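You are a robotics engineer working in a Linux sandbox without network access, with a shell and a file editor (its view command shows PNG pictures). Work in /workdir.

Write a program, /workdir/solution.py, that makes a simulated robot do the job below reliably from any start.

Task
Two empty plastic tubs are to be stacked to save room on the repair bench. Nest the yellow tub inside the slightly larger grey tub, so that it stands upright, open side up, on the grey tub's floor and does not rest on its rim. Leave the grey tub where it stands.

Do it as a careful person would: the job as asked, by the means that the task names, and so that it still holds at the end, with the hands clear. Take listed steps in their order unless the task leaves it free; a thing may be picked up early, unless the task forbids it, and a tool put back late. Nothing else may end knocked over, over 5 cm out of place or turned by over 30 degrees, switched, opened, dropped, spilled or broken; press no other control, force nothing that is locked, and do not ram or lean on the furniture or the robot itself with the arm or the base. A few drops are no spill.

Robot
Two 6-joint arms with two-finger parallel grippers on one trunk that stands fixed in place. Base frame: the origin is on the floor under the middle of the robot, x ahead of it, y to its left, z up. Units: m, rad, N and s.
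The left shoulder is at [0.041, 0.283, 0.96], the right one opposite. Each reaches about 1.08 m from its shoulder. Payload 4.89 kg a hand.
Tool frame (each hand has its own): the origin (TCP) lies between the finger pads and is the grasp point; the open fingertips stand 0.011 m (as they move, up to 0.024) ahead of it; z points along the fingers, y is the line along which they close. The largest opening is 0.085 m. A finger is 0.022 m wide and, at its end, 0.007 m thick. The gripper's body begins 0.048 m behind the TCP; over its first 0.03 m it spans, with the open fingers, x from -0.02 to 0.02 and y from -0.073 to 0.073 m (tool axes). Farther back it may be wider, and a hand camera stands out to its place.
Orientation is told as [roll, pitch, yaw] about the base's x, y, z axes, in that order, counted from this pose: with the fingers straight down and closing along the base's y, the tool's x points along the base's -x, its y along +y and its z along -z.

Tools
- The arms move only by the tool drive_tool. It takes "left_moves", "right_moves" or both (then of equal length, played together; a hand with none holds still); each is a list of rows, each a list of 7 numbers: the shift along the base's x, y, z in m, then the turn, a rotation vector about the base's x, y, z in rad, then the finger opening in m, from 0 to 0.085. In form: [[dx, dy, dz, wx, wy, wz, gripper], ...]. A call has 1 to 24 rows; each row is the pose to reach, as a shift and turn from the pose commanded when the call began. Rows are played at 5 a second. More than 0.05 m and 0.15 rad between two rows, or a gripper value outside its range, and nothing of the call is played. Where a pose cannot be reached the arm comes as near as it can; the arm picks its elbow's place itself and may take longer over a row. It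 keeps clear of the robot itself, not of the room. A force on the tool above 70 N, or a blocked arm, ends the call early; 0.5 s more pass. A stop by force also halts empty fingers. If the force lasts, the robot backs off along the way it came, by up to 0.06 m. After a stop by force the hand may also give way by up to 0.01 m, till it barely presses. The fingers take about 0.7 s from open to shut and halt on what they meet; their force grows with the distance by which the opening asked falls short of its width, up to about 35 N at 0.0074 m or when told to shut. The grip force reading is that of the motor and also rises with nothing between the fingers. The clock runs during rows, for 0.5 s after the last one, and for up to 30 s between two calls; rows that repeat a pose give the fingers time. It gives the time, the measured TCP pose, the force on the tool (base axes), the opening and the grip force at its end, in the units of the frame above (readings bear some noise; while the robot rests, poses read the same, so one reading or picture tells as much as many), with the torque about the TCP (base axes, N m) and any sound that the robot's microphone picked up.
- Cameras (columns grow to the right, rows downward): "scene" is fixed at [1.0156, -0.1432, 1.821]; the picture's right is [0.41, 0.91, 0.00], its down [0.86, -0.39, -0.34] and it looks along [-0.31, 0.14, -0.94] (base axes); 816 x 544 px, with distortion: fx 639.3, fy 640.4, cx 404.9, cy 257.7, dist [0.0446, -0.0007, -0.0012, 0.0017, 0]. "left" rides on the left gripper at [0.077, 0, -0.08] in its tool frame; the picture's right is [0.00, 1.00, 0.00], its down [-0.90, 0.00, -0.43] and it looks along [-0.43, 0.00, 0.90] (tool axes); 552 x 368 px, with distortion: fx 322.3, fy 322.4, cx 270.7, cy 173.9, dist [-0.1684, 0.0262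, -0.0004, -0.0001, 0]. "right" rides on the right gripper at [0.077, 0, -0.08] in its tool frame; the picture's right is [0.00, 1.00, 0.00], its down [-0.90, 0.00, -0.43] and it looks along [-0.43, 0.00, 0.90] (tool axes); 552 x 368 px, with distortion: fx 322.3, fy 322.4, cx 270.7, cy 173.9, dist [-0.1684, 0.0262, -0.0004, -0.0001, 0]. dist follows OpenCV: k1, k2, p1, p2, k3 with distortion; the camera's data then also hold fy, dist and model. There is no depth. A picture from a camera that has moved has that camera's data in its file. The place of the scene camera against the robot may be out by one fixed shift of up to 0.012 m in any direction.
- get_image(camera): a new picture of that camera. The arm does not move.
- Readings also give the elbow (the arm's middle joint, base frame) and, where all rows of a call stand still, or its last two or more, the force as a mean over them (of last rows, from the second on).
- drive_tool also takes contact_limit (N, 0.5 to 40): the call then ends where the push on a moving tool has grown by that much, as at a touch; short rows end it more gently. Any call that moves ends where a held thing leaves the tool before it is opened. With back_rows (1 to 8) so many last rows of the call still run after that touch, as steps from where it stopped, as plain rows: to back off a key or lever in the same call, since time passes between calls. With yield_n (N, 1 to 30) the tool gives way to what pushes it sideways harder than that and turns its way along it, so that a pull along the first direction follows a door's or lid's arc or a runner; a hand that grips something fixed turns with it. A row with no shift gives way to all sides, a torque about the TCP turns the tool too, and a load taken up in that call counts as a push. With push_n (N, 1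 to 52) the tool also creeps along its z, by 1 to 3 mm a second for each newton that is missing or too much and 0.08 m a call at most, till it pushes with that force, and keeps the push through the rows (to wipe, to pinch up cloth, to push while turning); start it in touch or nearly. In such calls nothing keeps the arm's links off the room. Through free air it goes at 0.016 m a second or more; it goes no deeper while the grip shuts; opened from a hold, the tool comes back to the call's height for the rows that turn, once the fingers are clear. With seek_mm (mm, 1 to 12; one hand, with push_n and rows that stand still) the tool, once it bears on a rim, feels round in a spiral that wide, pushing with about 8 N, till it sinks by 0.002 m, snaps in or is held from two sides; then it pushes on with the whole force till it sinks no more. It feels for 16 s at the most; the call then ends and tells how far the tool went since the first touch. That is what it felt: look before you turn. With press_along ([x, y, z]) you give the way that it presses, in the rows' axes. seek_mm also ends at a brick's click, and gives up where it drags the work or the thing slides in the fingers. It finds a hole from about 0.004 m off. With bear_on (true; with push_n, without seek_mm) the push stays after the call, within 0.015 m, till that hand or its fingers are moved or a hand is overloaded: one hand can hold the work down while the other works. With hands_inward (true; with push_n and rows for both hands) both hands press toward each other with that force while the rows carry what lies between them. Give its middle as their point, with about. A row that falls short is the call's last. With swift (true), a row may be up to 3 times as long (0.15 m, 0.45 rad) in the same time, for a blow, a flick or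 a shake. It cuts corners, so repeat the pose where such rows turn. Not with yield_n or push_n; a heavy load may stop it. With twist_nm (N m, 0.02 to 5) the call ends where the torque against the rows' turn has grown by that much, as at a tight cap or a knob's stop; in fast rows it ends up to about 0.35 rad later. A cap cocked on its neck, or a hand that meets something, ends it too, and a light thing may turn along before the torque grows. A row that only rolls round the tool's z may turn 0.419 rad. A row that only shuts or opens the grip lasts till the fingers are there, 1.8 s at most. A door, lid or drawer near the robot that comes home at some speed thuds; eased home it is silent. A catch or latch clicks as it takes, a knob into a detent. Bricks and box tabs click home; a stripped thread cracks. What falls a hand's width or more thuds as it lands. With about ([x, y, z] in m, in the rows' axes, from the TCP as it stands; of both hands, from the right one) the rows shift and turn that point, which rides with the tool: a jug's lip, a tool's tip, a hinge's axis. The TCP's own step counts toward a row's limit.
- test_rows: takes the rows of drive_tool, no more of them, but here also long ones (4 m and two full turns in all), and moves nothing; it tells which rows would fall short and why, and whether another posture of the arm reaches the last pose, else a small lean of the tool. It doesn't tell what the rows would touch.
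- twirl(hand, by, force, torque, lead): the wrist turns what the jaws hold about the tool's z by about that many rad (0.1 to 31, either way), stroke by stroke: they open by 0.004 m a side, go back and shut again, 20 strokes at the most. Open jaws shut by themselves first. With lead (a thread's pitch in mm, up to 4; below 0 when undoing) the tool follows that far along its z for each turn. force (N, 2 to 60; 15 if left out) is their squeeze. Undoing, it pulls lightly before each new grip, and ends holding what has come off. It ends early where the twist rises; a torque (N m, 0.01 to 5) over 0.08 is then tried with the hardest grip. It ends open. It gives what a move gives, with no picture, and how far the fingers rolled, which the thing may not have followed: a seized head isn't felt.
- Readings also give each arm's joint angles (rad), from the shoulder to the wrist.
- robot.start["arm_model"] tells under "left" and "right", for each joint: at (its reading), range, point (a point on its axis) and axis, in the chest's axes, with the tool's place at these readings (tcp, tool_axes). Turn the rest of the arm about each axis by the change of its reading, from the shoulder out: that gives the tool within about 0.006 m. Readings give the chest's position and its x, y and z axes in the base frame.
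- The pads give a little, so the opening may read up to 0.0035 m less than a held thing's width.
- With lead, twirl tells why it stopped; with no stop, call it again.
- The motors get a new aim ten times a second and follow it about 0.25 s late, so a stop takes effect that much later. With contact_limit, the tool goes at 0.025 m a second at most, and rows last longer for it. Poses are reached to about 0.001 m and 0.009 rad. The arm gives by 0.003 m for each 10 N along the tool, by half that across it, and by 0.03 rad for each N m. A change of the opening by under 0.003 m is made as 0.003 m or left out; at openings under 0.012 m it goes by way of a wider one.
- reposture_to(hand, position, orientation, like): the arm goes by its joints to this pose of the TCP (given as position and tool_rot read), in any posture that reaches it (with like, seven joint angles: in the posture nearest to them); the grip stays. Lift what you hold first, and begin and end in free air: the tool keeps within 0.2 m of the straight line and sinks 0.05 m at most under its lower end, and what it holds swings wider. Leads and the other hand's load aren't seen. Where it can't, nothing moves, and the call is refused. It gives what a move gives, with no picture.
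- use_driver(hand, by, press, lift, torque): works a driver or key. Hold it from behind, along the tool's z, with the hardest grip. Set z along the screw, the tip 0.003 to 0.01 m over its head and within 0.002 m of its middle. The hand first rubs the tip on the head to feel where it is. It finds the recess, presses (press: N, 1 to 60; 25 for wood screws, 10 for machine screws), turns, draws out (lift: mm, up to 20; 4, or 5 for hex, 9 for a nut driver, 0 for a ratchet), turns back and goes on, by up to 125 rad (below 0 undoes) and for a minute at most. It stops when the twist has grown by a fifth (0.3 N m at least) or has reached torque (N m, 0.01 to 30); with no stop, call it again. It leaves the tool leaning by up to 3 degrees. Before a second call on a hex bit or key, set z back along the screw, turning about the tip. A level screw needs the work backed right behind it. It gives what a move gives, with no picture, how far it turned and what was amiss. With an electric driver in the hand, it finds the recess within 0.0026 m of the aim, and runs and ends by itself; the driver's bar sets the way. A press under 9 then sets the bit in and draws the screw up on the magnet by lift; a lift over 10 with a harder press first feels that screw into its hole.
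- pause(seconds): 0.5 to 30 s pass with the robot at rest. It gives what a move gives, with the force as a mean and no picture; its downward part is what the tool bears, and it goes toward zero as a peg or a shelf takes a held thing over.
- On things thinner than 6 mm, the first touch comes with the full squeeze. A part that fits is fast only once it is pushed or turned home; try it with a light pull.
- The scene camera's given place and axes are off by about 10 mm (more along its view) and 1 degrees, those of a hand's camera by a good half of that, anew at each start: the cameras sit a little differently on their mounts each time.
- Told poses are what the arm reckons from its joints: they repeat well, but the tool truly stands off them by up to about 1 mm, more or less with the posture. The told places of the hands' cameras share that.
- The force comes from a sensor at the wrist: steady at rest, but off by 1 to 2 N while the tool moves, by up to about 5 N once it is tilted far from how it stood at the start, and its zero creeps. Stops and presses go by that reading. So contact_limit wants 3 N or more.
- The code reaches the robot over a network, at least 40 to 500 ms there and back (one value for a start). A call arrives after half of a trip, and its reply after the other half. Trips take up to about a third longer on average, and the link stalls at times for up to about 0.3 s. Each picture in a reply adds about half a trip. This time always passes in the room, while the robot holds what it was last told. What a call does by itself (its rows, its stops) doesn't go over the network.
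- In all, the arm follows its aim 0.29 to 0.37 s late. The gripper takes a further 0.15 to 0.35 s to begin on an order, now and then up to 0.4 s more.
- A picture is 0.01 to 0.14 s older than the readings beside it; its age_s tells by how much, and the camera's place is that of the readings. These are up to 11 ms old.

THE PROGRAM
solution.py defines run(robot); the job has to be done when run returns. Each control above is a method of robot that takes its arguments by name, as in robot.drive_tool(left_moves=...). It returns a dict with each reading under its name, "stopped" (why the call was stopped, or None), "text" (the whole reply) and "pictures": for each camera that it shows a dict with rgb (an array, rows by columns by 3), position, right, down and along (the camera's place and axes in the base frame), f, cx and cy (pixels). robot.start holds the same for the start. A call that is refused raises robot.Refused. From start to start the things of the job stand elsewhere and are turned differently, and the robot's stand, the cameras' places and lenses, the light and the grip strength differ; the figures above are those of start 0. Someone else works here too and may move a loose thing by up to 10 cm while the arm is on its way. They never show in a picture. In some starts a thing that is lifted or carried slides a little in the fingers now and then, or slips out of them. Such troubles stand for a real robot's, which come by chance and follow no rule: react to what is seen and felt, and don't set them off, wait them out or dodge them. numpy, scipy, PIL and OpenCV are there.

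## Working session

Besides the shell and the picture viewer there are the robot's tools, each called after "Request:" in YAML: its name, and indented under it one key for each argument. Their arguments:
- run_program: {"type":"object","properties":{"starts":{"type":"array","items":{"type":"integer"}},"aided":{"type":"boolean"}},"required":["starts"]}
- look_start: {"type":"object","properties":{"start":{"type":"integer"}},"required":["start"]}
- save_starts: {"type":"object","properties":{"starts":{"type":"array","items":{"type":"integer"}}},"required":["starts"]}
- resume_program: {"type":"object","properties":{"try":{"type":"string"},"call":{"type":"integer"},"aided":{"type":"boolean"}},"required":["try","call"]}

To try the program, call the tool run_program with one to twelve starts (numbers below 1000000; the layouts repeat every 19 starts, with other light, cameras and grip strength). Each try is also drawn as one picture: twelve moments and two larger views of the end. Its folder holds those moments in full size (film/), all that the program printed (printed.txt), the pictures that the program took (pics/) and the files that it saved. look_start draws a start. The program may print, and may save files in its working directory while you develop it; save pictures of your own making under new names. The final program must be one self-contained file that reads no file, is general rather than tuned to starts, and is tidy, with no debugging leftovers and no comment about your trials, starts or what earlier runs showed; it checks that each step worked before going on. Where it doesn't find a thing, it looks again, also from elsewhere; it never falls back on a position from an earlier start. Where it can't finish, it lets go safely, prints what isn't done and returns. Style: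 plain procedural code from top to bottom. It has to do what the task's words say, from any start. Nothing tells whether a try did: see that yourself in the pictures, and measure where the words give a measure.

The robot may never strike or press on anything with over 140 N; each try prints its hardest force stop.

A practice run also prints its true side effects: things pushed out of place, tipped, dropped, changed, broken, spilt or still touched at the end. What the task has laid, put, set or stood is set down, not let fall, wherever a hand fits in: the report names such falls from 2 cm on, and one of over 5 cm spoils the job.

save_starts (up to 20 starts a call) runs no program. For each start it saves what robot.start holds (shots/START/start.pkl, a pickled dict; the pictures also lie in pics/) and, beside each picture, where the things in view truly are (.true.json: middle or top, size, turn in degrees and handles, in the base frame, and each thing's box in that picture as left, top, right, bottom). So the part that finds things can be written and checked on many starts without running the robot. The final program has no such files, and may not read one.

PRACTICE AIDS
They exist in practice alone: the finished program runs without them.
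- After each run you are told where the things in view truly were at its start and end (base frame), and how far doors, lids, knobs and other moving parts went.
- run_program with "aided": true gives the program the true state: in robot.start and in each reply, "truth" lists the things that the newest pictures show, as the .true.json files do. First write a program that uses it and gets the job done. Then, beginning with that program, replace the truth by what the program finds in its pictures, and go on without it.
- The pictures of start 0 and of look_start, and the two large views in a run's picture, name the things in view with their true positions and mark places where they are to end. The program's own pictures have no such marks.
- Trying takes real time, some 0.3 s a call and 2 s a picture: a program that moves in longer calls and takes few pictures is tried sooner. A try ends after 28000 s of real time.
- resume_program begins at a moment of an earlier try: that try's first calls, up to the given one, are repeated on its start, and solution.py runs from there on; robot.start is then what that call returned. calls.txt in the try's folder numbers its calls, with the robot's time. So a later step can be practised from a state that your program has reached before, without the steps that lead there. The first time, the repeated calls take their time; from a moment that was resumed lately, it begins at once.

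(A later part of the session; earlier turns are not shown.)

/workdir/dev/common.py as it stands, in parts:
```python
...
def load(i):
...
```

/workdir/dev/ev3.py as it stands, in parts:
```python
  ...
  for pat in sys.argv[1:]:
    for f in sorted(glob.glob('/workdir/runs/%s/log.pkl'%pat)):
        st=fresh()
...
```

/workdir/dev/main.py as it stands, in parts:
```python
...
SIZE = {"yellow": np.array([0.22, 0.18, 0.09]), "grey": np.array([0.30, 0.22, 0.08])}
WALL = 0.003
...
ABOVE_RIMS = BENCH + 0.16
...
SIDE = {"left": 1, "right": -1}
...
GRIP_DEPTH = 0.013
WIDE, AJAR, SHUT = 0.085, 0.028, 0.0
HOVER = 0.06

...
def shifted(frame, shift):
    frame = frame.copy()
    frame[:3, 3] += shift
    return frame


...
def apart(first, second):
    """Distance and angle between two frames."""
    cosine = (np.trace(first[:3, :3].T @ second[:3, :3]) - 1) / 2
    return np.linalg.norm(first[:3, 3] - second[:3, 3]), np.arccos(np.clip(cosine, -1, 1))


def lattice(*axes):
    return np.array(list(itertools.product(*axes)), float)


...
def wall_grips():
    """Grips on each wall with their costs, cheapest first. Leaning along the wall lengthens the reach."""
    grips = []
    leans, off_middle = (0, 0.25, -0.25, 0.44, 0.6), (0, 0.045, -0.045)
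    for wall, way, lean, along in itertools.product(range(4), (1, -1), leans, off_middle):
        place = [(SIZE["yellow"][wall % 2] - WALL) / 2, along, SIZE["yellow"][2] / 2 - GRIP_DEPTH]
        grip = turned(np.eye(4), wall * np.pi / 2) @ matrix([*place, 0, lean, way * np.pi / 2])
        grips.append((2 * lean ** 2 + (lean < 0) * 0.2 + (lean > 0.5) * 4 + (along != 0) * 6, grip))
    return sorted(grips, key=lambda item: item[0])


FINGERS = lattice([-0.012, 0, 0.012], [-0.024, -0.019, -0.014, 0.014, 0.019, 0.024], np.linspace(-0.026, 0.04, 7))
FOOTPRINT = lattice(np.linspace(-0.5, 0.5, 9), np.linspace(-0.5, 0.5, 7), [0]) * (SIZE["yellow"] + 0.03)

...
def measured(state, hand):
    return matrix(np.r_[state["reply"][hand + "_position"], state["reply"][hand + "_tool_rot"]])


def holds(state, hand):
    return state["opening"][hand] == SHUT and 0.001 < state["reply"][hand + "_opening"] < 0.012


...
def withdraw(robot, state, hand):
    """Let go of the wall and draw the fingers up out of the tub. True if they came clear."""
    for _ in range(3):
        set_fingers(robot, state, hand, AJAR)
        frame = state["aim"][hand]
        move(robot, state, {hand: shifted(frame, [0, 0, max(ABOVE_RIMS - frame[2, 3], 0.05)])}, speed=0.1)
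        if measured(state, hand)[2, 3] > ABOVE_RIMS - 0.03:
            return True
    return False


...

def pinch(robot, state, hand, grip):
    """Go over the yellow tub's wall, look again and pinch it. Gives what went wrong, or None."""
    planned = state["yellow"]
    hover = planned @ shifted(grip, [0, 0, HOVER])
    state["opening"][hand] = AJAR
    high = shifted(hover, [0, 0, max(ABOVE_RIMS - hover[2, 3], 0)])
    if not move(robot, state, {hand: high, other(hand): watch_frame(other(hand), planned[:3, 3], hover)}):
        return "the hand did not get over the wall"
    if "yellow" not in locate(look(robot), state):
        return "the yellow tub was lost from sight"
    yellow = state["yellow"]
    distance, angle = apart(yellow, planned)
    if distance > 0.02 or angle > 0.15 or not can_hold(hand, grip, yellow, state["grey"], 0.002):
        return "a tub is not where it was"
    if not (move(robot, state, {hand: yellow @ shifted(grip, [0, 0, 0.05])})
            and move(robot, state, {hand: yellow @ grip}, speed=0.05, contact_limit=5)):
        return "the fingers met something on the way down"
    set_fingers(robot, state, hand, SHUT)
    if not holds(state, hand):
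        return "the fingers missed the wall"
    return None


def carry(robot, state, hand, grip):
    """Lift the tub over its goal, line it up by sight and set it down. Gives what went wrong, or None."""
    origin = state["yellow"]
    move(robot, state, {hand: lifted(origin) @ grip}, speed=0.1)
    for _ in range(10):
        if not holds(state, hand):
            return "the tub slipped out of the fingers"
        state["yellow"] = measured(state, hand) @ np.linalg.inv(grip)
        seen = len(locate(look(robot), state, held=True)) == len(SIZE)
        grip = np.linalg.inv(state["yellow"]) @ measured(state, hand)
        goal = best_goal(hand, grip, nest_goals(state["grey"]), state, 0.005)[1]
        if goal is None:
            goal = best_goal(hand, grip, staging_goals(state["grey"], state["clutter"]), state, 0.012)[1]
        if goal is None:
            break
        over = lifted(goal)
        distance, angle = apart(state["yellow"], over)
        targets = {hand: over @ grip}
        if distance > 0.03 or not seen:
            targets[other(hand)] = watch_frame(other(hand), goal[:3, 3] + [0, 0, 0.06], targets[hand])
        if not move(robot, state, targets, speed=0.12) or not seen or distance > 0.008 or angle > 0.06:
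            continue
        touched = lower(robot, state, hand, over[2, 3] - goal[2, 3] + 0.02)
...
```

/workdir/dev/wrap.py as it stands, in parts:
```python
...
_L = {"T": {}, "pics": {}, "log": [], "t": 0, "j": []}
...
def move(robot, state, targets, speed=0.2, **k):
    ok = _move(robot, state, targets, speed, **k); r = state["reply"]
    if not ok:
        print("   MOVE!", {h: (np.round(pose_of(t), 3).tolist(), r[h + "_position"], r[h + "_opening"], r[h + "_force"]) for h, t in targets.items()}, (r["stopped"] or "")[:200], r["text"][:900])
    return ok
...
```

```bash
cd /workdir/dev && cat > wrap2.py <<'E'

_move2 = move
def move(robot, state, targets, speed=0.2, **k):
    ok = _move2(robot, state, targets, speed, **k); r = state["reply"]
    for h in targets:
        if state["opening"][h] == SHUT:
            t = _L["T"].get("frets tub")
            print("     GRIP t%.1f" % r["t"], h, r[h + "_position"], "open", r[h + "_opening"], "grip", r[h + "_grasp_force"], "F", r[h + "_force"], "M", r[h + "_moment"], r.get("sound"), "| est rim z %.3f" % (state["yellow"][2, 3] + 0.045))
    return ok
E
sed -i 's/(r\["stopped"\] or "")\[:200\], r\["text"\]\[:900\])/(r["stopped"] or "")[:140], r["text"].splitlines()[-1][:100])/' wrap.py; cat main.py wrap.py wrap2.py > ../solution.py
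```

```text
(no output)
```

Request:
run_program:
  starts: [120,118,122]
  aided: true

```text
start 120: the program ran to its end; ended at 45 s after 28 calls; force stops 0; side effects: none; picture: runs/012_start120/film.png
truly, at the start (base frame, m): frets tub middle [0.748, 0.201, 0.925], turned -86.0 degrees; scrap tape tub top [0.687, -0.12, 0.883], turned -180.0 degrees; valve tester power switch middle [0.814, 0.595, 0.965], turned to -7.0 degrees (shut -7.0, open 7.0); scrap tape tub middle [0.687, -0.12, 0.92], turned -180.0 degrees; amplifier valve middle [0.692, 0.646, 0.895], turned -88.0 degrees; valve tester test key middle [0.81, 0.67, 0.963], slid to -0.0 (shut 0.0, open 0.003)
truly, at the end (base frame, m): frets tub middle [0.688, -0.121, 0.929], turned 0.0 degrees; scrap tape tub top [0.687, -0.12, 0.883], turned -180.0 degrees
truly, parts that move: valve tester power switch turns from -7 (shut) to 7 (open) degrees: -7 at the start, -7 to -7 on the way, -7 at the end; valve tester test key slides from 0 (shut) to 3 (open) mm: -0 at the start, -0 to -0 on the way, -0 at the end; polish spray trigger turns from 0 (shut) to 20 (open) degrees: -0 at the start, -0 to -0 on the way, -0 at the end
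[0] LOC0 y43/g35 Y [0.746 0.197 0.926] t0.0 y93.8 ERR [-2 -4  1] -0.2 tt0 | G [ 0.686 -0.124  0.921] t0.0 y0.0 ERR [-1 -4  1] 0.0 tt0 | 2.3s
[6] LOC1 y58/g49 Y [0.748 0.201 0.924] t0.0 y94.0 ERR [ 0  0 -1] 0.0 tt0 | G [ 0.688 -0.121  0.92 ] t0.0 y-0.0 ERR [ 1 -1  0] -0.0 ttNone | 1.8s
   PLAN ('left', array([ 0.108,  0.   ,  0.032,  0.   ,  0.   , -1.571])) 0.0s
[11] LOC2 y44/g19 Y [0.75  0.201 0.925] t0.0 y93.7 ERR [2 0 0] -0.3 tt0 | G [ 0.689 -0.121  0.92 ] t0.0 y-0.0 ERR [ 2 -1  0] -0.0 tt0 | 1.0s
     GRIP t18.1 left [0.7421, 0.31, 0.9569] open 0.0029 grip 24.1 F [0.0, 0.6, 0.5] M [-0.07, -0.2, 0.03] None | est rim z 0.970
     GRIP t20.0 left [0.742, 0.3098, 1.0715] open 0.0029 grip 25.3 F [-0.1, 0.0, -2.8] M [0.32, -0.01, -0.01] None | est rim z 0.970
[20] LOC3 held y39/g19 Y [0.75  0.204 1.037] t1.7 y93.8 ERR [ 2  2 -1] -0.2 tt1 | G [ 0.689 -0.12   0.92 ] t0.0 y-0.0 ERR [2 0 0] -0.0 tt0 | 0.8s
     GRIP t26.1 left [0.5819, -0.1203, 1.0717] open 0.0029 grip 25.0 F [0.8, -0.2, -3.2] M [0.04, 0.43, 0.01] None | est rim z 1.082
[26] LOC4 held y32/g26 Y [ 0.69  -0.121  1.04 ] t0.6 y179.7 ERR [-1  2  0] -0.3 tt1 | G [ 0.687 -0.12   0.92 ] t0.0 y0.1 ERR [0 0 0] 0.1 tt0 | 1.1s
     GRIP t28.6 left [0.5786, -0.1198, 1.0704] open 0.0029 grip 25.2 F [0.8, 0.4, -2.6] M [-0.05, 0.44, -0.01] None | est rim z 1.085
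   MOVE! {'left': ([0.579, -0.12, 0.939, -0.022, 0.002, 1.575], [0.5786, -0.1197, 0.961], 0.0029, [0.1, 0.4, -2.1])} stopped in row 13 (left hand): the force on the tool changed by as much as was asked; the commanded pose now lies on the row's line, as far  stopped in row 13 (left hand): the force on the tool changed by as much as was asked; the commanded 
     GRIP t34.2 left [0.5786, -0.1197, 0.961] open 0.0029 grip 24.8 F [0.1, 0.4, -2.1] M [-0.08, 0.34, -0.01] None | est rim z 1.085
[44] LOC5 y52/g49 Y [ 0.688 -0.119  0.928] t0.0 y-179.3 ERR [ 0  2 -1] 0.7 tt0 | G [ 0.686 -0.118  0.92 ] t0.0 y0.2 ERR [-1  2  0] 0.2 ttNone | 1.2s
Done: the yellow tub stands on the grey tub's floor.

start 118: the program ran to its end; ended at 76 s after 49 calls; force stops 0; side effects: parts tub was dropped, not set down; picture: runs/012_start118/film.png
truly, at the start (base frame, m): frets tub middle [0.922, 0.278, 0.925], turned -92.0 degrees; scrap tape tub top [0.863, -0.17, 0.883], turned -180.0 degrees; valve tester power switch middle [0.814, 0.545, 0.965], turned to -7.0 degrees (shut -7.0, open 7.0); scrap tape tub middle [0.863, -0.17, 0.92], turned -180.0 degrees; amplifier valve middle [0.692, 0.596, 0.895], turned -88.0 degrees; valve tester test key middle [0.81, 0.62, 0.963], slid to -0.0 (shut 0.0, open 0.003)
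truly, at the end (base frame, m): frets tub middle [0.863, -0.168, 0.929], turned -177.0 degrees; scrap tape tub top [0.86, -0.171, 0.883], turned -180.0 degrees
truly, parts that move: valve tester power switch turns from -7 (shut) to 7 (open) degrees: -7 at the start, -7 to -7 on the way, -7 at the end; valve tester test key slides from 0 (shut) to 3 (open) mm: -0 at the start, -0 to -0 on the way, -0 at the end; valve tester heater v selector turns from 0 (shut) to 150 (open) degrees: 0 at the start, 0 to 0 on the way, 0 at the end; polish spray trigger turns from 0 (shut) to 20 (open) degrees: -0 at the start, -0 to -0 on the way, -0 at the end
IP t28.8 left [0.7206, 0.0913, 1.0677] open 0.0029 grip 26.2 F [0.3, 0.3, -3.1] M [-0.04, 0.28, 0.0] None | est rim z 1.087
   MOVE! {'left': ([0.721, 0.091, 0.932, 0.034, -0.001, -1.572], [0.7205, 0.0916, 0.9571], 0.0029, [-0.4, 0.2, -1.4])} stopped in row 13 (left hand): the force on the tool changed by as much as was asked; the commanded pose now lies on the row's line, as far  stopped in row 13 (left hand): the force on the tool changed by as much as was asked; the commanded 
     GRIP t34.3 left [0.7205, 0.0916, 0.9571] open 0.0029 grip 26.9 F [-0.4, 0.2, -1.4] M [0.03, 0.27, 0.01] None | est rim z 1.087
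[40] LOC5 y56/g58 Y [0.809 0.092 0.925] t0.0 y90.1 ERR [-1 -2  0] 0.1 tt0 | G [ 0.862 -0.173  0.92 ] t0.0 y-0.2 ERR [-1 -3  0] -0.2 ttNone | 1.5s
   PLAN ('right', array([-0.108,  0.   ,  0.032,  0.   ,  0.25 ,  1.571])) 0.0s
[48] LOC6 y48/g39 Y [0.811 0.092 0.927] t0.0 y90.1 ERR [ 1 -2  2] 0.1 tt0 | G [ 0.863 -0.172  0.921] t0.0 y-0.4 ERR [ 0 -2  1] -0.4 tt0 | 1.4s
     GRIP t54.9 right [0.8107, -0.017, 0.9582] open 0.0029 grip 26.8 F [0.5, -0.3, 1.3] M [0.05, 0.31, -0.01] None | est rim z 0.972
     GRIP t56.9 right [0.8107, -0.0172, 1.0713] open 0.0031 grip 26.5 F [-0.5, -0.7, -3.2] M [-0.21, -0.09, 0.0] None | est rim z 0.972
[57] LOC7 held y38/g35 Y [0.811 0.089 1.037] t1.5 y90.0 ERR [ 1 -3  0] -0.0 tt1 | G [ 0.863 -0.173  0.92 ] t0.0 y-0.6 ERR [ 0 -3  0] -0.6 tt0 | 1.0s
     GRIP t62.2 right [0.7561, -0.1718, 1.074] open 0.0041 grip 27.6 F [0.2, 0.2, -1.6] M [0.08, 0.08, 0.02] None | est rim z 1.082
[62] LOC8 held y45/g33 Y [ 0.84  -0.171  0.968] t22.2 y-2.8 ERR [ 0 -3  0] 0.2 tt22 | G [ 0.863 -0.174  0.92 ] t0.0 y-0.4 ERR [ 0 -3  0] -0.4 tt0 | 4.7s
   MOVE! {'right': ([0.745, -0.178, 1.106, -0.4, 0.22, 1.516], [0.7446, -0.1784, 1.1063], 0.0, [-0.8, -1.3, -0.6]), 'left': ([0.742, 0.133, 1.28, 0.0, -0.468, -1.197], [0.7419, 0.1332, 1.2799], 0.0852, [-1.2, 0.6, 0.3])} stopped in row 4 (right hand): the held thing left the tool; the commanded pose is now the measured one stopped in row 4 (right hand): the held thing left the tool; the commanded pose is now the measured 
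     GRIP t69.3 right [0.7446, -0.1784, 1.1063] open 0.0 grip 25.0 F [-0.8, -1.3, -0.6] M [0.16, -0.16, 0.05] None | est rim z 1.013
Looking again: the tub slipped out of the fingers.
[76] LOC9 y60/g56 Y [ 0.864 -0.171  0.929] t0.0 y3.3 ERR [ 1 -3  0] 0.3 tt0 | G [ 0.86  -0.174  0.92 ] t0.0 y-0.1 ERR [ 0 -3  0] -0.1 ttNone | 1.3s
Done: the yellow tub stands on the grey tub's floor.

start 122: the program ran to its end; ended at 75 s after 41 calls; force stops 0; side effects: none; picture: runs/012_start122/film.png
truly, at the start (base frame, m): frets tub middle [0.784, 0.101, 0.925], turned 39.0 degrees; scrap tape tub top [0.87, -0.225, 0.883], turned 180.0 degrees
truly, at the end (base frame, m): frets tub middle [0.871, -0.225, 0.929], turned 0.0 degrees; scrap tape tub top [0.87, -0.225, 0.883], turned 180.0 degrees
truly, parts that move: valve tester power switch turns from -7 (shut) to 7 (open) degrees: -7 at the start, -7 to -7 on the way, -7 at the end
ight [0.7022, 0.026, 0.9534] open 0.0032 grip 30.0 F [-0.1, -0.1, 0.0] M [-0.04, -0.07, -0.04] None | est rim z 0.967
   MOVE! {'right': ([0.702, 0.026, 1.072, -0.0, 0.0, -0.885], [0.7022, 0.026, 1.0667], 0.0, [0.0, -0.6, -0.4])} stopped in row 6 (right hand): the held thing left the tool; the commanded pose is now the measured one stopped in row 6 (right hand): the held thing left the tool; the commanded pose is now the measured 
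     GRIP t23.6 right [0.7022, 0.026, 1.0667] open 0.0 grip 24.3 F [0.0, -0.6, -0.4] M [0.08, 0.02, 0.0] None | est rim z 0.967
Looking again: the tub slipped out of the fingers.
[30] LOC3 y54/g59 Y [0.778 0.089 0.923] t0.0 y39.9 ERR [ 3 -6 -2] 0.9 tt0 | G [ 0.873 -0.231  0.919] t0.0 y0.1 ERR [ 3 -6 -1] 0.1 ttNone | 1.7s
   PLAN ('right', array([-0.108,  0.   ,  0.032,  0.   ,  0.   , -1.571])) 0.0s
[37] LOC4 y34/g33 Y [0.776 0.089 0.921] t2.2 y39.3 ERR [ 1 -6 -4] 0.3 tt0 | G [ 0.87  -0.231  0.92 ] t0.0 y0.0 ERR [ 0 -6  0] 0.0 tt0 | 5.1s
     GRIP t48.5 right [0.6935, 0.0207, 0.9583] open 0.0032 grip 29.8 F [0.6, 1.0, 0.8] M [0.26, -0.54, 0.02] None | est rim z 0.966
     GRIP t50.6 right [0.6927, 0.0202, 1.0812] open 0.0027 grip 29.3 F [-0.2, -0.2, -3.2] M [-0.2, 0.22, 0.01] None | est rim z 0.966
[51] LOC5 held y31/g31 Y [0.772 0.086 1.042] t4.1 y39.4 ERR [ 0 -6 -1] 0.4 tt3 | G [ 0.87 -0.23  0.92] t0.0 y0.2 ERR [ 0 -5  0] 0.2 tt0 | 1.3s
     GRIP t56.3 right [0.7644, -0.2308, 1.0716] open 0.0027 grip 30.0 F [-0.2, -0.4, -3.1] M [0.02, 0.3, -0.01] None | est rim z 1.087
[56] LOC6 held y28/g23 Y [ 0.871 -0.229  1.04 ] t0.5 y-0.3 ERR [-2 -4  0] -0.3 tt1 | G [ 0.87  -0.229  0.92 ] t0.0 y0.1 ERR [ 0 -4  0] 0.1 tt0 | 1.1s
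     GRIP t59.8 right [0.7626, -0.2302, 1.0716] open 0.0027 grip 29.5 F [0.3, -0.3, -3.0] M [0.01, 0.36, 0.0] None | est rim z 1.085
   MOVE! {'right': ([0.763, -0.231, 0.94, 0.027, 0.012, -1.565], [0.7619, -0.2305, 0.967], 0.0027, [-0.3, -0.1, -2.3])} stopped in row 12 (right hand): the force on the tool changed by as much as was asked; the commanded pose now lies on the row's line, as far stopped in row 12 (right hand): the force on the tool changed by as much as was asked; the commanded
     GRIP t65.1 right [0.7619, -0.2305, 0.967] open 0.0027 grip 29.4 F [-0.3, -0.1, -2.3] M [0.06, 0.27, 0.0] None | est rim z 1.085
[74] LOC7 y60/g52 Y [ 0.872 -0.229  0.927] t0.0 y0.5 ERR [ 1 -4 -2] 0.5 tt0 | G [ 0.87  -0.229  0.919] t0.0 y0.1 ERR [ 0 -4 -1] 0.1 ttNone | 1.2s
Done: the yellow tub stands on the grey tub's floor.
```

```bash
cd /workdir && cp dev/main.py solution.py; for s in 120 118 122; do echo == $s; grep -E "GRIP|MOVE|Looking|PLAN|held" runs/012_start$s/printed.txt | cut -c1-330; done
```

```text
== 120
   PLAN ('left', array([ 0.108,  0.   ,  0.032,  0.   ,  0.   , -1.571])) 0.0s
     GRIP t18.1 left [0.7421, 0.31, 0.9569] open 0.0029 grip 24.1 F [0.0, 0.6, 0.5] M [-0.07, -0.2, 0.03] None | est rim z 0.970
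     GRIP t20.0 left [0.742, 0.3098, 1.0715] open 0.0029 grip 25.3 F [-0.1, 0.0, -2.8] M [0.32, -0.01, -0.01] None | est rim z 0.970
[20] LOC3 held y39/g19 Y [0.75  0.204 1.037] t1.7 y93.8 ERR [ 2  2 -1] -0.2 tt1 | G [ 0.689 -0.12   0.92 ] t0.0 y-0.0 ERR [2 0 0] -0.0 tt0 | 0.8s
     GRIP t26.1 left [0.5819, -0.1203, 1.0717] open 0.0029 grip 25.0 F [0.8, -0.2, -3.2] M [0.04, 0.43, 0.01] None | est rim z 1.082
[26] LOC4 held y32/g26 Y [ 0.69  -0.121  1.04 ] t0.6 y179.7 ERR [-1  2  0] -0.3 tt1 | G [ 0.687 -0.12   0.92 ] t0.0 y0.1 ERR [0 0 0] 0.1 tt0 | 1.1s
     GRIP t28.6 left [0.5786, -0.1198, 1.0704] open 0.0029 grip 25.2 F [0.8, 0.4, -2.6] M [-0.05, 0.44, -0.01] None | est rim z 1.085
   MOVE! {'left': ([0.579, -0.12, 0.939, -0.022, 0.002, 1.575], [0.5786, -0.1197, 0.961], 0.0029, [0.1, 0.4, -2.1])} stopped in row 13 (left hand): the force on the tool changed by as much as was asked; the commanded pose now lies on the row's line, as far  stopped in row 13 (left hand): the force on the tool changed by as much 
     GRIP t34.2 left [0.5786, -0.1197, 0.961] open 0.0029 grip 24.8 F [0.1, 0.4, -2.1] M [-0.08, 0.34, -0.01] None | est rim z 1.085
== 118
   PLAN ('left', array([0.   , 0.088, 0.032, 0.   , 0.   , 3.142])) 0.3s
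     GRIP t18.6 left [0.833, 0.2788, 0.9569] open 0.0031 grip 26.8 F [0.1, -0.3, 0.1] M [0.02, 0.01, 0.07] None | est rim z 0.970
     GRIP t20.5 left [0.8332, 0.2795, 1.0719] open 0.0029 grip 26.4 F [0.0, -0.1, -3.0] M [0.03, 0.24, -0.01] None | est rim z 0.970
[20] LOC3 held y32/g25 Y [0.92  0.276 1.039] t1.8 y87.9 ERR [-1 -2  0] -0.1 tt1 | G [ 0.861 -0.175  0.92 ] t0.0 y-0.0 ERR [-2 -5  0] -0.0 tt0 | 1.3s
     GRIP t25.5 left [0.7221, 0.0902, 1.0699] open 0.0029 grip 26.7 F [0.0, 0.9, -2.9] M [-0.15, 0.26, -0.01] None | est rim z 1.084
[26] LOC4 held y34/g33 Y [0.811 0.089 1.042] t0.6 y90.2 ERR [-1 -4  3] 0.2 tt1 | G [ 0.863 -0.174  0.92 ] t0.0 y-0.0 ERR [ 0 -4  0] -0.0 tt0 | 1.4s
     GRIP t28.8 left [0.7206, 0.0913, 1.0677] open 0.0029 grip 26.2 F [0.3, 0.3, -3.1] M [-0.04, 0.28, 0.0] None | est rim z 1.087
   MOVE! {'left': ([0.721, 0.091, 0.932, 0.034, -0.001, -1.572], [0.7205, 0.0916, 0.9571], 0.0029, [-0.4, 0.2, -1.4])} stopped in row 13 (left hand): the force on the tool changed by as much as was asked; the commanded pose now lies on the row's line, as far  stopped in row 13 (left hand): the force on the tool changed by as muc
     GRIP t34.3 left [0.7205, 0.0916, 0.9571] open 0.0029 grip 26.9 F [-0.4, 0.2, -1.4] M [0.03, 0.27, 0.01] None | est rim z 1.087
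   PLAN ('right', array([-0.108,  0.   ,  0.032,  0.   ,  0.25 ,  1.571])) 0.0s
     GRIP t54.9 right [0.8107, -0.017, 0.9582] open 0.0029 grip 26.8 F [0.5, -0.3, 1.3] M [0.05, 0.31, -0.01] None | est rim z 0.972
     GRIP t56.9 right [0.8107, -0.0172, 1.0713] open 0.0031 grip 26.5 F [-0.5, -0.7, -3.2] M [-0.21, -0.09, 0.0] None | est rim z 0.972
[57] LOC7 held y38/g35 Y [0.811 0.089 1.037] t1.5 y90.0 ERR [ 1 -3  0] -0.0 tt1 | G [ 0.863 -0.173  0.92 ] t0.0 y-0.6 ERR [ 0 -3  0] -0.6 tt0 | 1.0s
     GRIP t62.2 right [0.7561, -0.1718, 1.074] open 0.0041 grip 27.6 F [0.2, 0.2, -1.6] M [0.08, 0.08, 0.02] None | est rim z 1.082
[62] LOC8 held y45/g33 Y [ 0.84  -0.171  0.968] t22.2 y-2.8 ERR [ 0 -3  0] 0.2 tt22 | G [ 0.863 -0.174  0.92 ] t0.0 y-0.4 ERR [ 0 -3  0] -0.4 tt0 | 4.7s
   MOVE! {'right': ([0.745, -0.178, 1.106, -0.4, 0.22, 1.516], [0.7446, -0.1784, 1.1063], 0.0, [-0.8, -1.3, -0.6]), 'left': ([0.742, 0.133, 1.28, 0.0, -0.468, -1.197], [0.7419, 0.1332, 1.2799], 0.0852, [-1.2, 0.6, 0.3])} stopped in row 4 (right hand): the held thing left the tool; the commanded pose is now the measured one stopp
     GRIP t69.3 right [0.7446, -0.1784, 1.1063] open 0.0 grip 25.0 F [-0.8, -1.3, -0.6] M [0.16, -0.16, 0.05] None | est rim z 1.013
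Looking again: the tub slipped out of the fingers.
== 122
   PLAN ('right', array([-0.108,  0.   ,  0.032,  0.   ,  0.   , -1.571])) 0.0s
     GRIP t21.4 right [0.7022, 0.026, 0.9534] open 0.0032 grip 30.0 F [-0.1, -0.1, 0.0] M [-0.04, -0.07, -0.04] None | est rim z 0.967
   MOVE! {'right': ([0.702, 0.026, 1.072, -0.0, 0.0, -0.885], [0.7022, 0.026, 1.0667], 0.0, [0.0, -0.6, -0.4])} stopped in row 6 (right hand): the held thing left the tool; the commanded pose is now the measured one stopped in row 6 (right hand): the held thing left the tool; the commanded pose is now the measured 
     GRIP t23.6 right [0.7022, 0.026, 1.0667] open 0.0 grip 24.3 F [0.0, -0.6, -0.4] M [0.08, 0.02, 0.0] None | est rim z 0.967
Looking again: the tub slipped out of the fingers.
   PLAN ('right', array([-0.108,  0.   ,  0.032,  0.   ,  0.   , -1.571])) 0.0s
     GRIP t48.5 right [0.6935, 0.0207, 0.9583] open 0.0032 grip 29.8 F [0.6, 1.0, 0.8] M [0.26, -0.54, 0.02] None | est rim z 0.966
     GRIP t50.6 right [0.6927, 0.0202, 1.0812] open 0.0027 grip 29.3 F [-0.2, -0.2, -3.2] M [-0.2, 0.22, 0.01] None | est rim z 0.966
[51] LOC5 held y31/g31 Y [0.772 0.086 1.042] t4.1 y39.4 ERR [ 0 -6 -1] 0.4 tt3 | G [ 0.87 -0.23  0.92] t0.0 y0.2 ERR [ 0 -5  0] 0.2 tt0 | 1.3s
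     GRIP t56.3 right [0.7644, -0.2308, 1.0716] open 0.0027 grip 30.0 F [-0.2, -0.4, -3.1] M [0.02, 0.3, -0.01] None | est rim z 1.087
[56] LOC6 held y28/g23 Y [ 0.871 -0.229  1.04 ] t0.5 y-0.3 ERR [-2 -4  0] -0.3 tt1 | G [ 0.87  -0.229  0.92 ] t0.0 y0.1 ERR [ 0 -4  0] 0.1 tt0 | 1.1s
     GRIP t59.8 right [0.7626, -0.2302, 1.0716] open 0.0027 grip 29.5 F [0.3, -0.3, -3.0] M [0.01, 0.36, 0.0] None | est rim z 1.085
   MOVE! {'right': ([0.763, -0.231, 0.94, 0.027, 0.012, -1.565], [0.7619, -0.2305, 0.967], 0.0027, [-0.3, -0.1, -2.3])} stopped in row 12 (right hand): the force on the tool changed by as much as was asked; the commanded pose now lies on the row's line, as far stopped in row 12 (right hand): the force on the tool changed by as m
     GRIP t65.1 right [0.7619, -0.2305, 0.967] open 0.0027 grip 29.4 F [-0.3, -0.1, -2.3] M [0.06, 0.27, 0.0] None | est rim z 1.085
```

View /workdir/runs/012_start118/film.png

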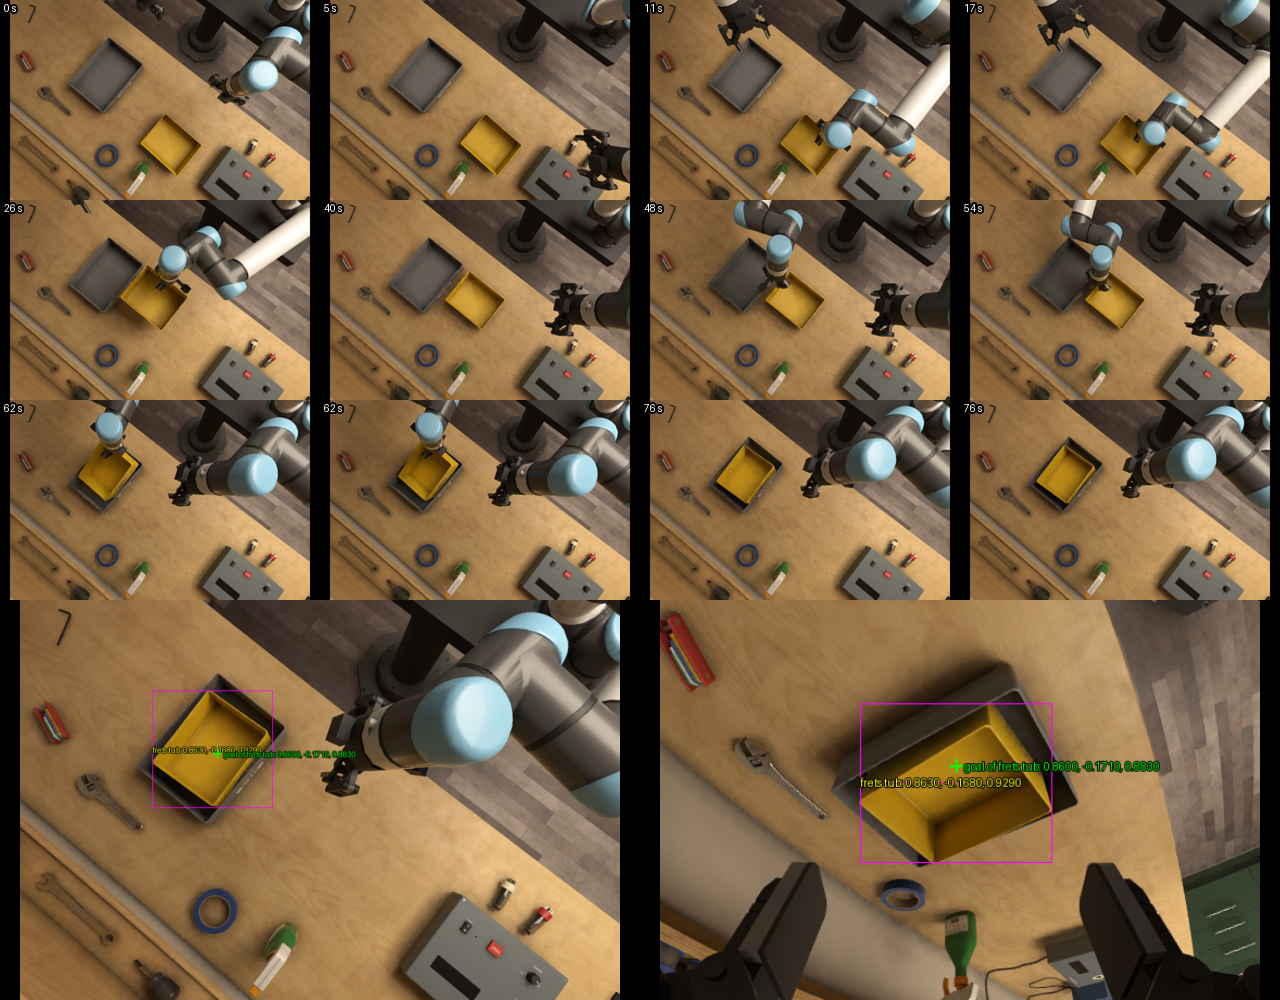

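```bash
cd /workdir && for r in 001 002 003 004 005 006 007 008; do d=$(ls -d runs/${r}_* | head -1); echo "$r $(ls -d runs/${r}_* | wc -l) $(grep -hE '^GRIP_DEPTH|^PAR|^DEPTH' $d/solution.py | head -3 | tr '\n' ' ') slips: $(cat runs/${r}_*/printed.txt | grep -c 'slipped')"; done; cat dev/drop.py; ls runs/012_start118/pics | grep png | tr '\n' ' '
```

```text
001 0  slips: 0
002 1  slips: 0
003 6 GRIP_DEPTH = 0.013  slips: 0
004 7 GRIP_DEPTH = 0.013  slips: 1
005 12 GRIP_DEPTH = 0.013  slips: 7
006 6 GRIP_DEPTH = 0.013  slips: 0
007 6 GRIP_DEPTH = 0.013  slips: 1
008 4 GRIP_DEPTH = 0.013  slips: 4

# ======== practice: let go part-way ========
_carry = carry
_D = {"done": False}
_TAB = {(0.78,0.25):0.07,(0.88,0.08):0.11,(0.75,0.2):0.15,(0.78,0.1):0.2,(0.82,-0.01):0.05,(0.71,0.08):0.1,(0.86,0.07):0.17,(0.79,0.07):0.13,(0.89,-0.02):0.09,(0.75,0.15):0.22,(0.72,0.08):0.06,(0.8,0.36):0.12}
def carry(robot, state, hand, grip):
    goal = best_goal(hand, grip, nest_goals(state["grey"]), state, 0.005)[1]
    if _D["done"] or goal is None:
        return _carry(robot, state, hand, grip)
    _D["done"] = True
    o = state["yellow"]; d = _TAB[min(_TAB, key=lambda k: np.hypot(*(o[:2, 3] - k)))]
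    move(robot, state, {hand: lifted(o) @ grip}, speed=0.1)
    a, b = hand_pose(hand, lifted(o) @ grip), hand_pose(hand, lifted(goal) @ grip)
    f = 1 - d / apart(o, goal)[0]
    move(robot, state, {hand: matrix(a + f * (b - a))}, speed=0.12)
    set_fingers(robot, state, hand, 0.012)
    return "test drop %.2f" % d
000_left.png 000_right.png 000_scene.png 003_scene.png 004_left.png 005_right.png 008_scene.png 009_left.png 010_right.png 016_scene.png 017_left.png 018_right.png 020_scene.png 021_left.png 022_right.png 030_scene.png 031_left.png 032_right.png 035_scene.png 036_left.png 037_right.png 043_scene.png 044_left.png 045_right.png 048_scene.png 049_left.png 050_right.png 057_scene.png 058_left.png 059_right.png ls: cannot access 'runs/001_*': No such file or directory
ls: cannot access 'runs/001_*': No such file or directory
grep: /solution.py: No such file or directory
cat: 'runs/001_*/printed.txt': No such file or directory
```

```bash
cd /workdir && python - <<'E'
from PIL import Image
d='runs/012_start118/pics/'
a=Image.open(d+'049_left.png'); b=Image.open(d+'050_right.png'); c=Image.open(d+'044_left.png'); e=Image.open(d+'045_right.png')
W=Image.new('RGB',(1104,736)); W.paste(c,(0,0)); W.paste(e,(552,0)); W.paste(a,(0,368)); W.paste(b,(552,368)); W.save('dev/v118.png')
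E
ls runs; grep -n "0.013\|depth\|DEPTH" runs/002*/solution.py | head; cat runs/002*/printed.txt | head -40; cat runs/012_start118/calls.txt | tail -20
```

```text
002_start8
003_start0
003_start10
003_start13
003_start18
003_start2
003_start5
004_start0
004_start10
004_start11
004_start13
004_start18
004_start2
004_start5
005_start0
005_start1
005_start11
005_start13
005_start18
005_start2
005_start3
005_start4
005_start6
005_start7
005_start8
005_start9
006_start1
006_start10
006_start5
006_start6
006_start8
006_start9
007_start12
007_start14
007_start15
007_start16
007_start17
007_start18
008_start13
008_start18
008_start2
008_start3
009_start100
009_start101
009_start102
009_start103
009_start104
009_start105
009_start106
009_start107
009_start108
009_start109
009_start110
009_start111
010_start108
011_start108
011_start112
011_start113
011_start114
011_start115
011_start116
011_start117
011_start118
011_start119
011_start120
011_start121
011_start122
012_start118
012_start120
012_start122
[{'name': 'frets tub', 'centre': [0.784, 0.101, 0.925], 'size': [0.22, 0.18, 0.09], 'yaw': 39.0, 'tilt': 0, 'foot_top_z': [0.88, 0.97]}, {'name': 'scrap tape tub', 'top': [0.87, -0.225, 0.883], 'size': [0.288, 0.208], 'yaw': 180.0}]
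GO left [0.6  0.15 1.27 0.   0.   0.  ] pics [] stopped None
    {'t': 1.9, 'left_position': [0.5995, 0.1501, 1.2702], 'left_tool_rot': [0.002, 0.0, 0.0], 'left_force': [-0.3, 0.1, -0.3], 'left_moment': [0.0, -0.04, 0.01], 'left_opening': 0.0852, 'left_grasp_force': 0.0, 'left_joint angles': [0.241, 0.297, 0.0, 0.894, 1.19, 1.573, 0.239], 'left_elbow': [0.179, 0.3839, 1.3658], "left joints allow a turn about the tool's z of": [3.142, -2.793]}
t: 1.9
left_position: [0.5995, 0.1501, 1.2702]
left_tool_rot: [0.002, 0.0, 0.0]
left_force: [-0.3, 0.1, -0.3]
left_moment: [0.0, -0.04, 0.01]
left_opening: 0.0852
left_grasp_force: 0.0
left_joint angles: [0.241, 0.297, 0.0, 0.894, 1.19, 1.573, 0.239]
left_elbow: [0.179, 0.3839, 1.3658]
right_position: [0.5097, -0.2331, 1.1802]
right_tool_rot: [0.0, 0.0, -0.002]
right_force: [0.0, -0.3, -0.1]
right_moment: [0.04, 0.01, 0.0]
right_opening: 0.0852
right_grasp_force: 0.2
right_joint angles: [0.115, -0.052, 0.0, 1.525, 1.475, 1.571, 0.115]
right_elbow: [0.037, -0.4158, 1.3839]
left joints allow a turn about the tool's z of: [3.142, -2.793]
chest position: [-0.0, 0.0, 0.96]
chest axes: [[1.0, -0.0001, 0.0], [0.0001, 1.0, 0.0], [0.0, 0.0, 1.0]]
GO right [ 0.6  -0.22  1.27  0.    0.    0.  ] pics [] stopped None
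    {'t': 3.7, 'right_position': [0.6003, -0.2199, 1.2698], 'right_tool_rot': [0.0, 0.0, 0.0], 'right_force': [0.0, 0.7, -0.2], 'right_moment': [-0.11, 0.0, -0.02], 'right_opening': 0.0852, 'right_grasp_force': 0.0, 'right_joint angles': [0.12, 0.222, 0.0, 0.991, 1.211, 1.571, 0.12], 'right_elbow': [0.1521, -0.402, 1.375], "right joints allow a turn about the tool's z of": [2.793, -3.142]}
LOOK high {'name': 'frets tub', 'centre': [0.784, 0.101, 0.925], 'size': [0.22, 0.18, 0.09], 'yaw': 39.0, 'tilt': 0, 'foot_top_z': [0.88, 0.97]} {'name': 'scrap tape tub', 'top': [0.87, -0.225, 0.883], 'size': [0.288, 0.208], 'yaw': 180.0}
GO left [ 0.62  0.32  1.27  0.    0.   -0.9 ] pics [] stopped None
    {'t': 6.3, 'left_position': [0.6202, 0.32, 1.2703], 'left_tool_rot': [-0.004, -0.003, -0.897], 'left_force': [-0.1, -0.7, -0.1], 'left_moment': [0.08, -0.02, 0.0], 'left_opening': 0.0852, 'left_grasp_force': 0.1, 'left_joint angles': [-0.063, 0.204, 0.0, 1.012, 1.215, 1.566, -0.96], 'left_elbow': [0.1462, 0.4181, 1.376], "left joints allow a turn about the tool's z of": [2.094, -4.014]}
GO right [0.7   0.033 1.04  0.    0.    2.251] pics [] stopped None
    {'t': 10.9, 'right_position': [0.6996, 0.0329, 1.0397], 'right_tool_rot': [0.0, 0.003, 2.257], 'right_force': [-0.3, -0.4, 0.0], 'right_moment': [0.05, -0.04, -0.01], 'right_opening': 0.0405, 'right_grasp_force': 0.1, 'right_joint angles': [0.445, 0.719, 0.0, 0.848, 1.567, 1.574, -1.81], 'right_elbow': [0.3101, -0.293, 1.2802], "right joints allow a turn about the tool's z of": [4.712, -1.222]}
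LOOK hover {'name': 'frets tub', 'centre': [0.784, 0.101, 0.925], 'size': [0.22, 0.18, 0.09], 'yaw': 39.0, 'tilt': 0, 'foot_top_z': [0.88, 0.97]} {'name': 'scrap tape tub', 'centre': [0.87, -0.225, 0.92], 'size': [0.3, 0.22, 0.08], 'yaw': 180.0, 'tilt': 0, 'foot_top_z': [0.88, 0.96]}
GO right [0.7   0.033 0.958 0.    0.    2.251] pics [] stopped None
    {'t': 15.1, 'right_position': [0.6999, 0.0326, 0.9585], 'right_tool_rot': [0.005, -0.002, 2.246], 'right_force': [0.3, 0.1, 0.4], 'right_moment': [-0.04, 0.03, -0.02], 'right_opening': 0.0405, 'right_grasp_force': 0.1, 'right_joint angles': [0.443, 0.744, 0.0, 1.011, 1.749, 1.571, -1.803], 'right_elbow': [0.3171, -0.29, 1.2731], "right joints allow a turn about the tool's z of": [4.712, -1.222]}
GO right [ 7.000e-01  3.300e-02  9.580e-01  5.000e-03 -2.000e-03  2.246e+00] pics [] stopped None
    {'t': 16.7, 'right_position': [0.6999, 0.0326, 0.9585], 'right_tool_rot': [0.005, -0.002, 2.244], 'right_force': [0.3, -0.2, 0.5], 'right_mean force': [0.33, 0.1, 0.35], 'right_moment': [0.04, 0.03, -0.06], 'right_opening': 0.0027, 'right_grasp_force': 34.7, 'right_joint angles': [0.443, 0.744, 0.0, 1.011, 1.749, 1.571, -1.801], 'right_elbow': [0.3171, -0.29, 1.2731], "right joints allow a turn about the tool's z of": [4.712, -1.222]}
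t: 16.7
left_position: [0.6201, 0.3196, 1.2703]
left_tool_rot: [-0.003, -0.002, -0.895]
left_force: [-0.4, -0.6, -0.2]
left_mean force: [-0.34, -0.32, -0.09]
30 48.1 s get_image
31 48.3 s get_image
32 50.8 s drive_tool
33 53.6 s drive_tool
34 54.9 s drive_tool
35 56.9 s drive_tool
36 57.0 s get_image
37 57.3 s get_image
38 57.6 s get_image
39 62.2 s drive_tool
40 62.4 s get_image
41 62.7 s get_image
42 63.0 s get_image
43 69.3 s drive_tool
44 70.9 s drive_tool
45 72.2 s drive_tool
46 75.5 s drive_tool
47 75.7 s get_image
48 76.0 s get_image
49 76.2 s get_image
```

View /workdir/dev/v118.png

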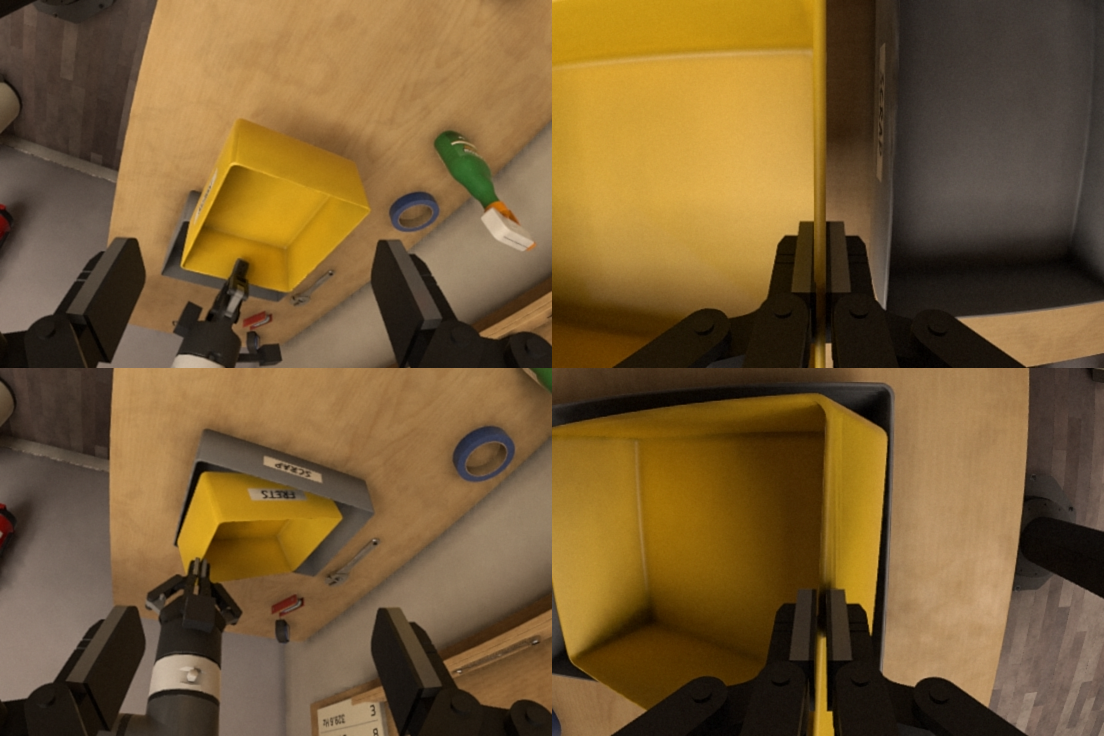

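```bash
cd /workdir/dev && cat > t11.py <<'E'
# true depth of the rim behind the TCP at each held look
from ev3 import *
import glob
for pat in sys.argv[1:]:
  for f in sorted(glob.glob('/workdir/runs/%s/log.pkl'%pat)):
    LL=pickle.load(open(f,'rb')); out=[]
    for L in LL:
        if not L['held']: out.append('.'); continue
        t=L['T']['frets tub']; c=np.array(t['centre']); best=None
        for h in SIDE:
            p=L['pics'][h]; A=np.array([p['right'],p['down'],p['along']])
            y=A[0]; z=-0.43*A[1]+0.90*A[2]; x=-0.90*A[1]-0.43*A[2]
            tcp=np.array(p['position'])-0.077*x+0.08*z
            d=np.linalg.norm(tcp-c)
            if best is None or d<best[0]: best=(d,tcp)
        out.append('%.0f/%s'%((c[2]+0.045-best[1][2])*1000,t['tilt']))
    print(f.split('/')[-2],' '.join(out), 'slips',open(f.replace('log.pkl','printed.txt')).read().count('slipped'))
E
python t11.py '00[4-8]*' '01*'
```

```text
004_start0 . . . 11/1 14/1 . . . . 4/2 9/3 9/3 . slips 0
004_start10 . . . . . 12/1 17/3 15/3 . . . . . . . . . . . . . . . slips 0
004_start11 . . . . . 11/1 15/1 . . . . . slips 1
004_start13 . . . 12/1 12/2 . . . . . . . . . . . . . . . . . . . slips 0
004_start18 . . . 12/1 13/3 18/3 21/4 . . 8/2 10/1 12/3 . . . . . . . . 8/1 11/2 18/6 26/9 16/3 . . . . . . . . . slips 0
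004_start2 . . . 13/1 11/1 14/3 . . 19/3 16/4 16/1 . slips 0
004_start5 . . . 12/1 17/3 . slips 0
005_start0 . . . 16/1 15/1 . . 11/1 12/1 . slips 0
005_start1 . . . 9/1 5/1 5/0 . slips 0
005_start11 . . . . . . . 11/1 . . 11/1 8/1 2/1 . slips 3
005_start13 . . . 13/1 16/1 . . 9/1 10/0 . slips 0
005_start18 . . . 12/1 14/1 . slips 0
005_start2 . . . 10/1 4/1 . . 12/1 13/1 13/1 . slips 0
005_start3 . . . 16/1 18/1 . . 10/1 11/1 . slips 0
005_start4 . . . 12/1 14/0 . . 9/1 11/1 . slips 0
005_start6 . . . 12/1 13/2 . slips 0
005_start7 . . . . . 12/1 . . . . . . 13/1 11/0 . slips 4
005_start8 . . . 11/1 13/0 . slips 0
005_start9 . . . . . 12/1 12/1 . slips 0
006_start1 . . . . . 7/26 2/1 . slips 0
006_start10 . . . . slips 0
006_start5 . . . . slips 0
006_start6 . . . . . 12/1 15/1 . slips 0
006_start8 . . . . . 44/21 12/0 . . 11/1 -40/38 -10/1 . slips 0
006_start9 . . . . slips 0
007_start12 . . . . . . . 8/1 10/0 . slips 1
007_start14 . . . . . 47/22 13/0 . . 12/1 14/1 . slips 0
007_start15 . . . . . 11/1 12/0 . slips 0
007_start16 . . . . . 12/1 6/0 5/0 . slips 0
007_start17 . . . . . 11/29 10/0 . slips 0
007_start18 . . . . . 13/1 18/3 . slips 0
008_start13 . . . 14/1 14/0 . . 11/1 12/1 . slips 0
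008_start18 . . . . 11/1 15/1 . slips 0
008_start2 . . . . 13/1 15/0 . . . . 10/1 . . . . . . 9/1 10/0 . slips 4
008_start3 . . . . 13/1 16/1 . . 10/1 11/1 . slips 0
010_start108 . . . . . . 15/1 16/0 . . 13/0 15/1 . slips 0
012_start118 . . . 12/1 14/1 . . 10/1 -61/22 . slips 1
012_start120 . . . 11/1 13/1 . slips 0
012_start122 . . . . . 7/3 13/1 . slips 1
```

```bash
cd /workdir/dev && cp main.py main_011.py && python - <<'E'
s=open('main.py').read()
def rep(a,b):
    global s
    assert s.count(a)==1,a
    s=s.replace(a,b)
rep('GRIP_DEPTH = 0.013','GRIP_DEPTH = 0.025')
rep('HOVER = 0.06','HOVER = 0.07')
rep('''        place = [(SIZE["yellow"][wall % 2] - WALL) / 2, along, SIZE["yellow"][2] / 2 - GRIP_DEPTH]
''','''        depth = GRIP_DEPTH - 0.014 * abs(lean)
        place = [(SIZE["yellow"][wall % 2] - WALL) / 2, along, SIZE["yellow"][2] / 2 - depth]
''')
rep('''FINGERS = lattice([-0.012, 0, 0.012], [-0.024, -0.019, -0.014, 0.014, 0.019, 0.024], np.linspace(-0.026, 0.04, 7))
''','''FINGER = np.vstack([lattice([-0.012, 0, 0.012], [0.014, 0.019, 0.024], np.linspace(-0.026, 0.04, 7)),
                    lattice([-0.012, 0.012], [0.033, 0.042], [0.023, 0.04])])
FINGERS = np.vstack([FINGER, FINGER * [1, -1, 1]])
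''')
rep('max(ABOVE_RIMS - frame[2, 3], 0.05)','max(ABOVE_RIMS - frame[2, 3], HOVER)')
rep('shifted(grip, [0, 0, 0.05])','shifted(grip, [0, 0, HOVER - 0.01])')
rep('''    origin = state["yellow"]
''','''    origin, first_grip = state["yellow"], grip
''')
rep('''        grip = np.linalg.inv(state["yellow"]) @ measured(state, hand)
''','''        grip = np.linalg.inv(state["yellow"]) @ measured(state, hand)
        slide, pivot = apart(grip, first_grip)
        if slide > 0.025 or pivot > 0.2:
            lower(robot, state, hand, 0.15)
            return "the tub slid in the fingers and was lowered"
''')
open('main.py','w').write(s)
E
cat > tip.py <<'E'

# ======== practice: let the tub slide to the fingertips while it is in the air ========
_D = {"n": 0}
_best_goal, _locate3, _move3 = best_goal, locate, move
def move(robot, state, targets, speed=0.2, **k):
    ok = _move3(robot, state, targets, speed, **k)
    held = [h for h in targets if holds(state, h)]
    if ok and held and speed == 0.12 and _D["n"] == 0:
        _D["n"] = 1; h = held[0]
        print("   TIP test")
        _move3(robot, state, {h: state["aim"][h]})
    return ok
_pinch = pinch
def pinch(robot, state, hand, grip):
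    if _D["n"] == 0:
        grip = shifted(grip, [0, 0, TIP])
        _D["grip"] = grip
    return _pinch(robot, state, hand, grip)
E
sed -i 's/^def pinch/def pinch/' tip.py; cat > tip.py <<'E'

# ======== practice: the first grip takes the wall by the fingertips only ========
_D = {"n": 0}
_pinch, _lower = pinch, lower
_TIP = {(0.78,0.25):0.034,(0.75,0.2):0.036,(0.78,0.1):0.038,(0.72,0.08):0.040,(0.8,0.36):0.032,(0.7,0.35):0.042}
def pinch(robot, state, hand, grip):
    _D["n"] += 1
    if _D["n"] == 1:
        d = _TIP[min(_TIP, key=lambda k: np.hypot(*(state["yellow"][:2, 3] - k)))]
        print("   TIP", d)
        return _pinch(robot, state, hand, shifted(grip, [0, 0, d]))
    return _pinch(robot, state, hand, grip)
def lower(robot, state, hand, depth):
    o = _lower(robot, state, hand, depth)
    robot.get_image(camera="scene"); t = _L["T"]["frets tub"]; g = _L["T"]["scrap tape tub"]
    print("   LOWERED", o, t["centre"], "tilt", t["tilt"], "grey", g.get("centre") or g.get("top"))
    return o
E
cat main.py wrap.py wrap2.py tip.py > ../solution.py
```

```text
(no output)
```

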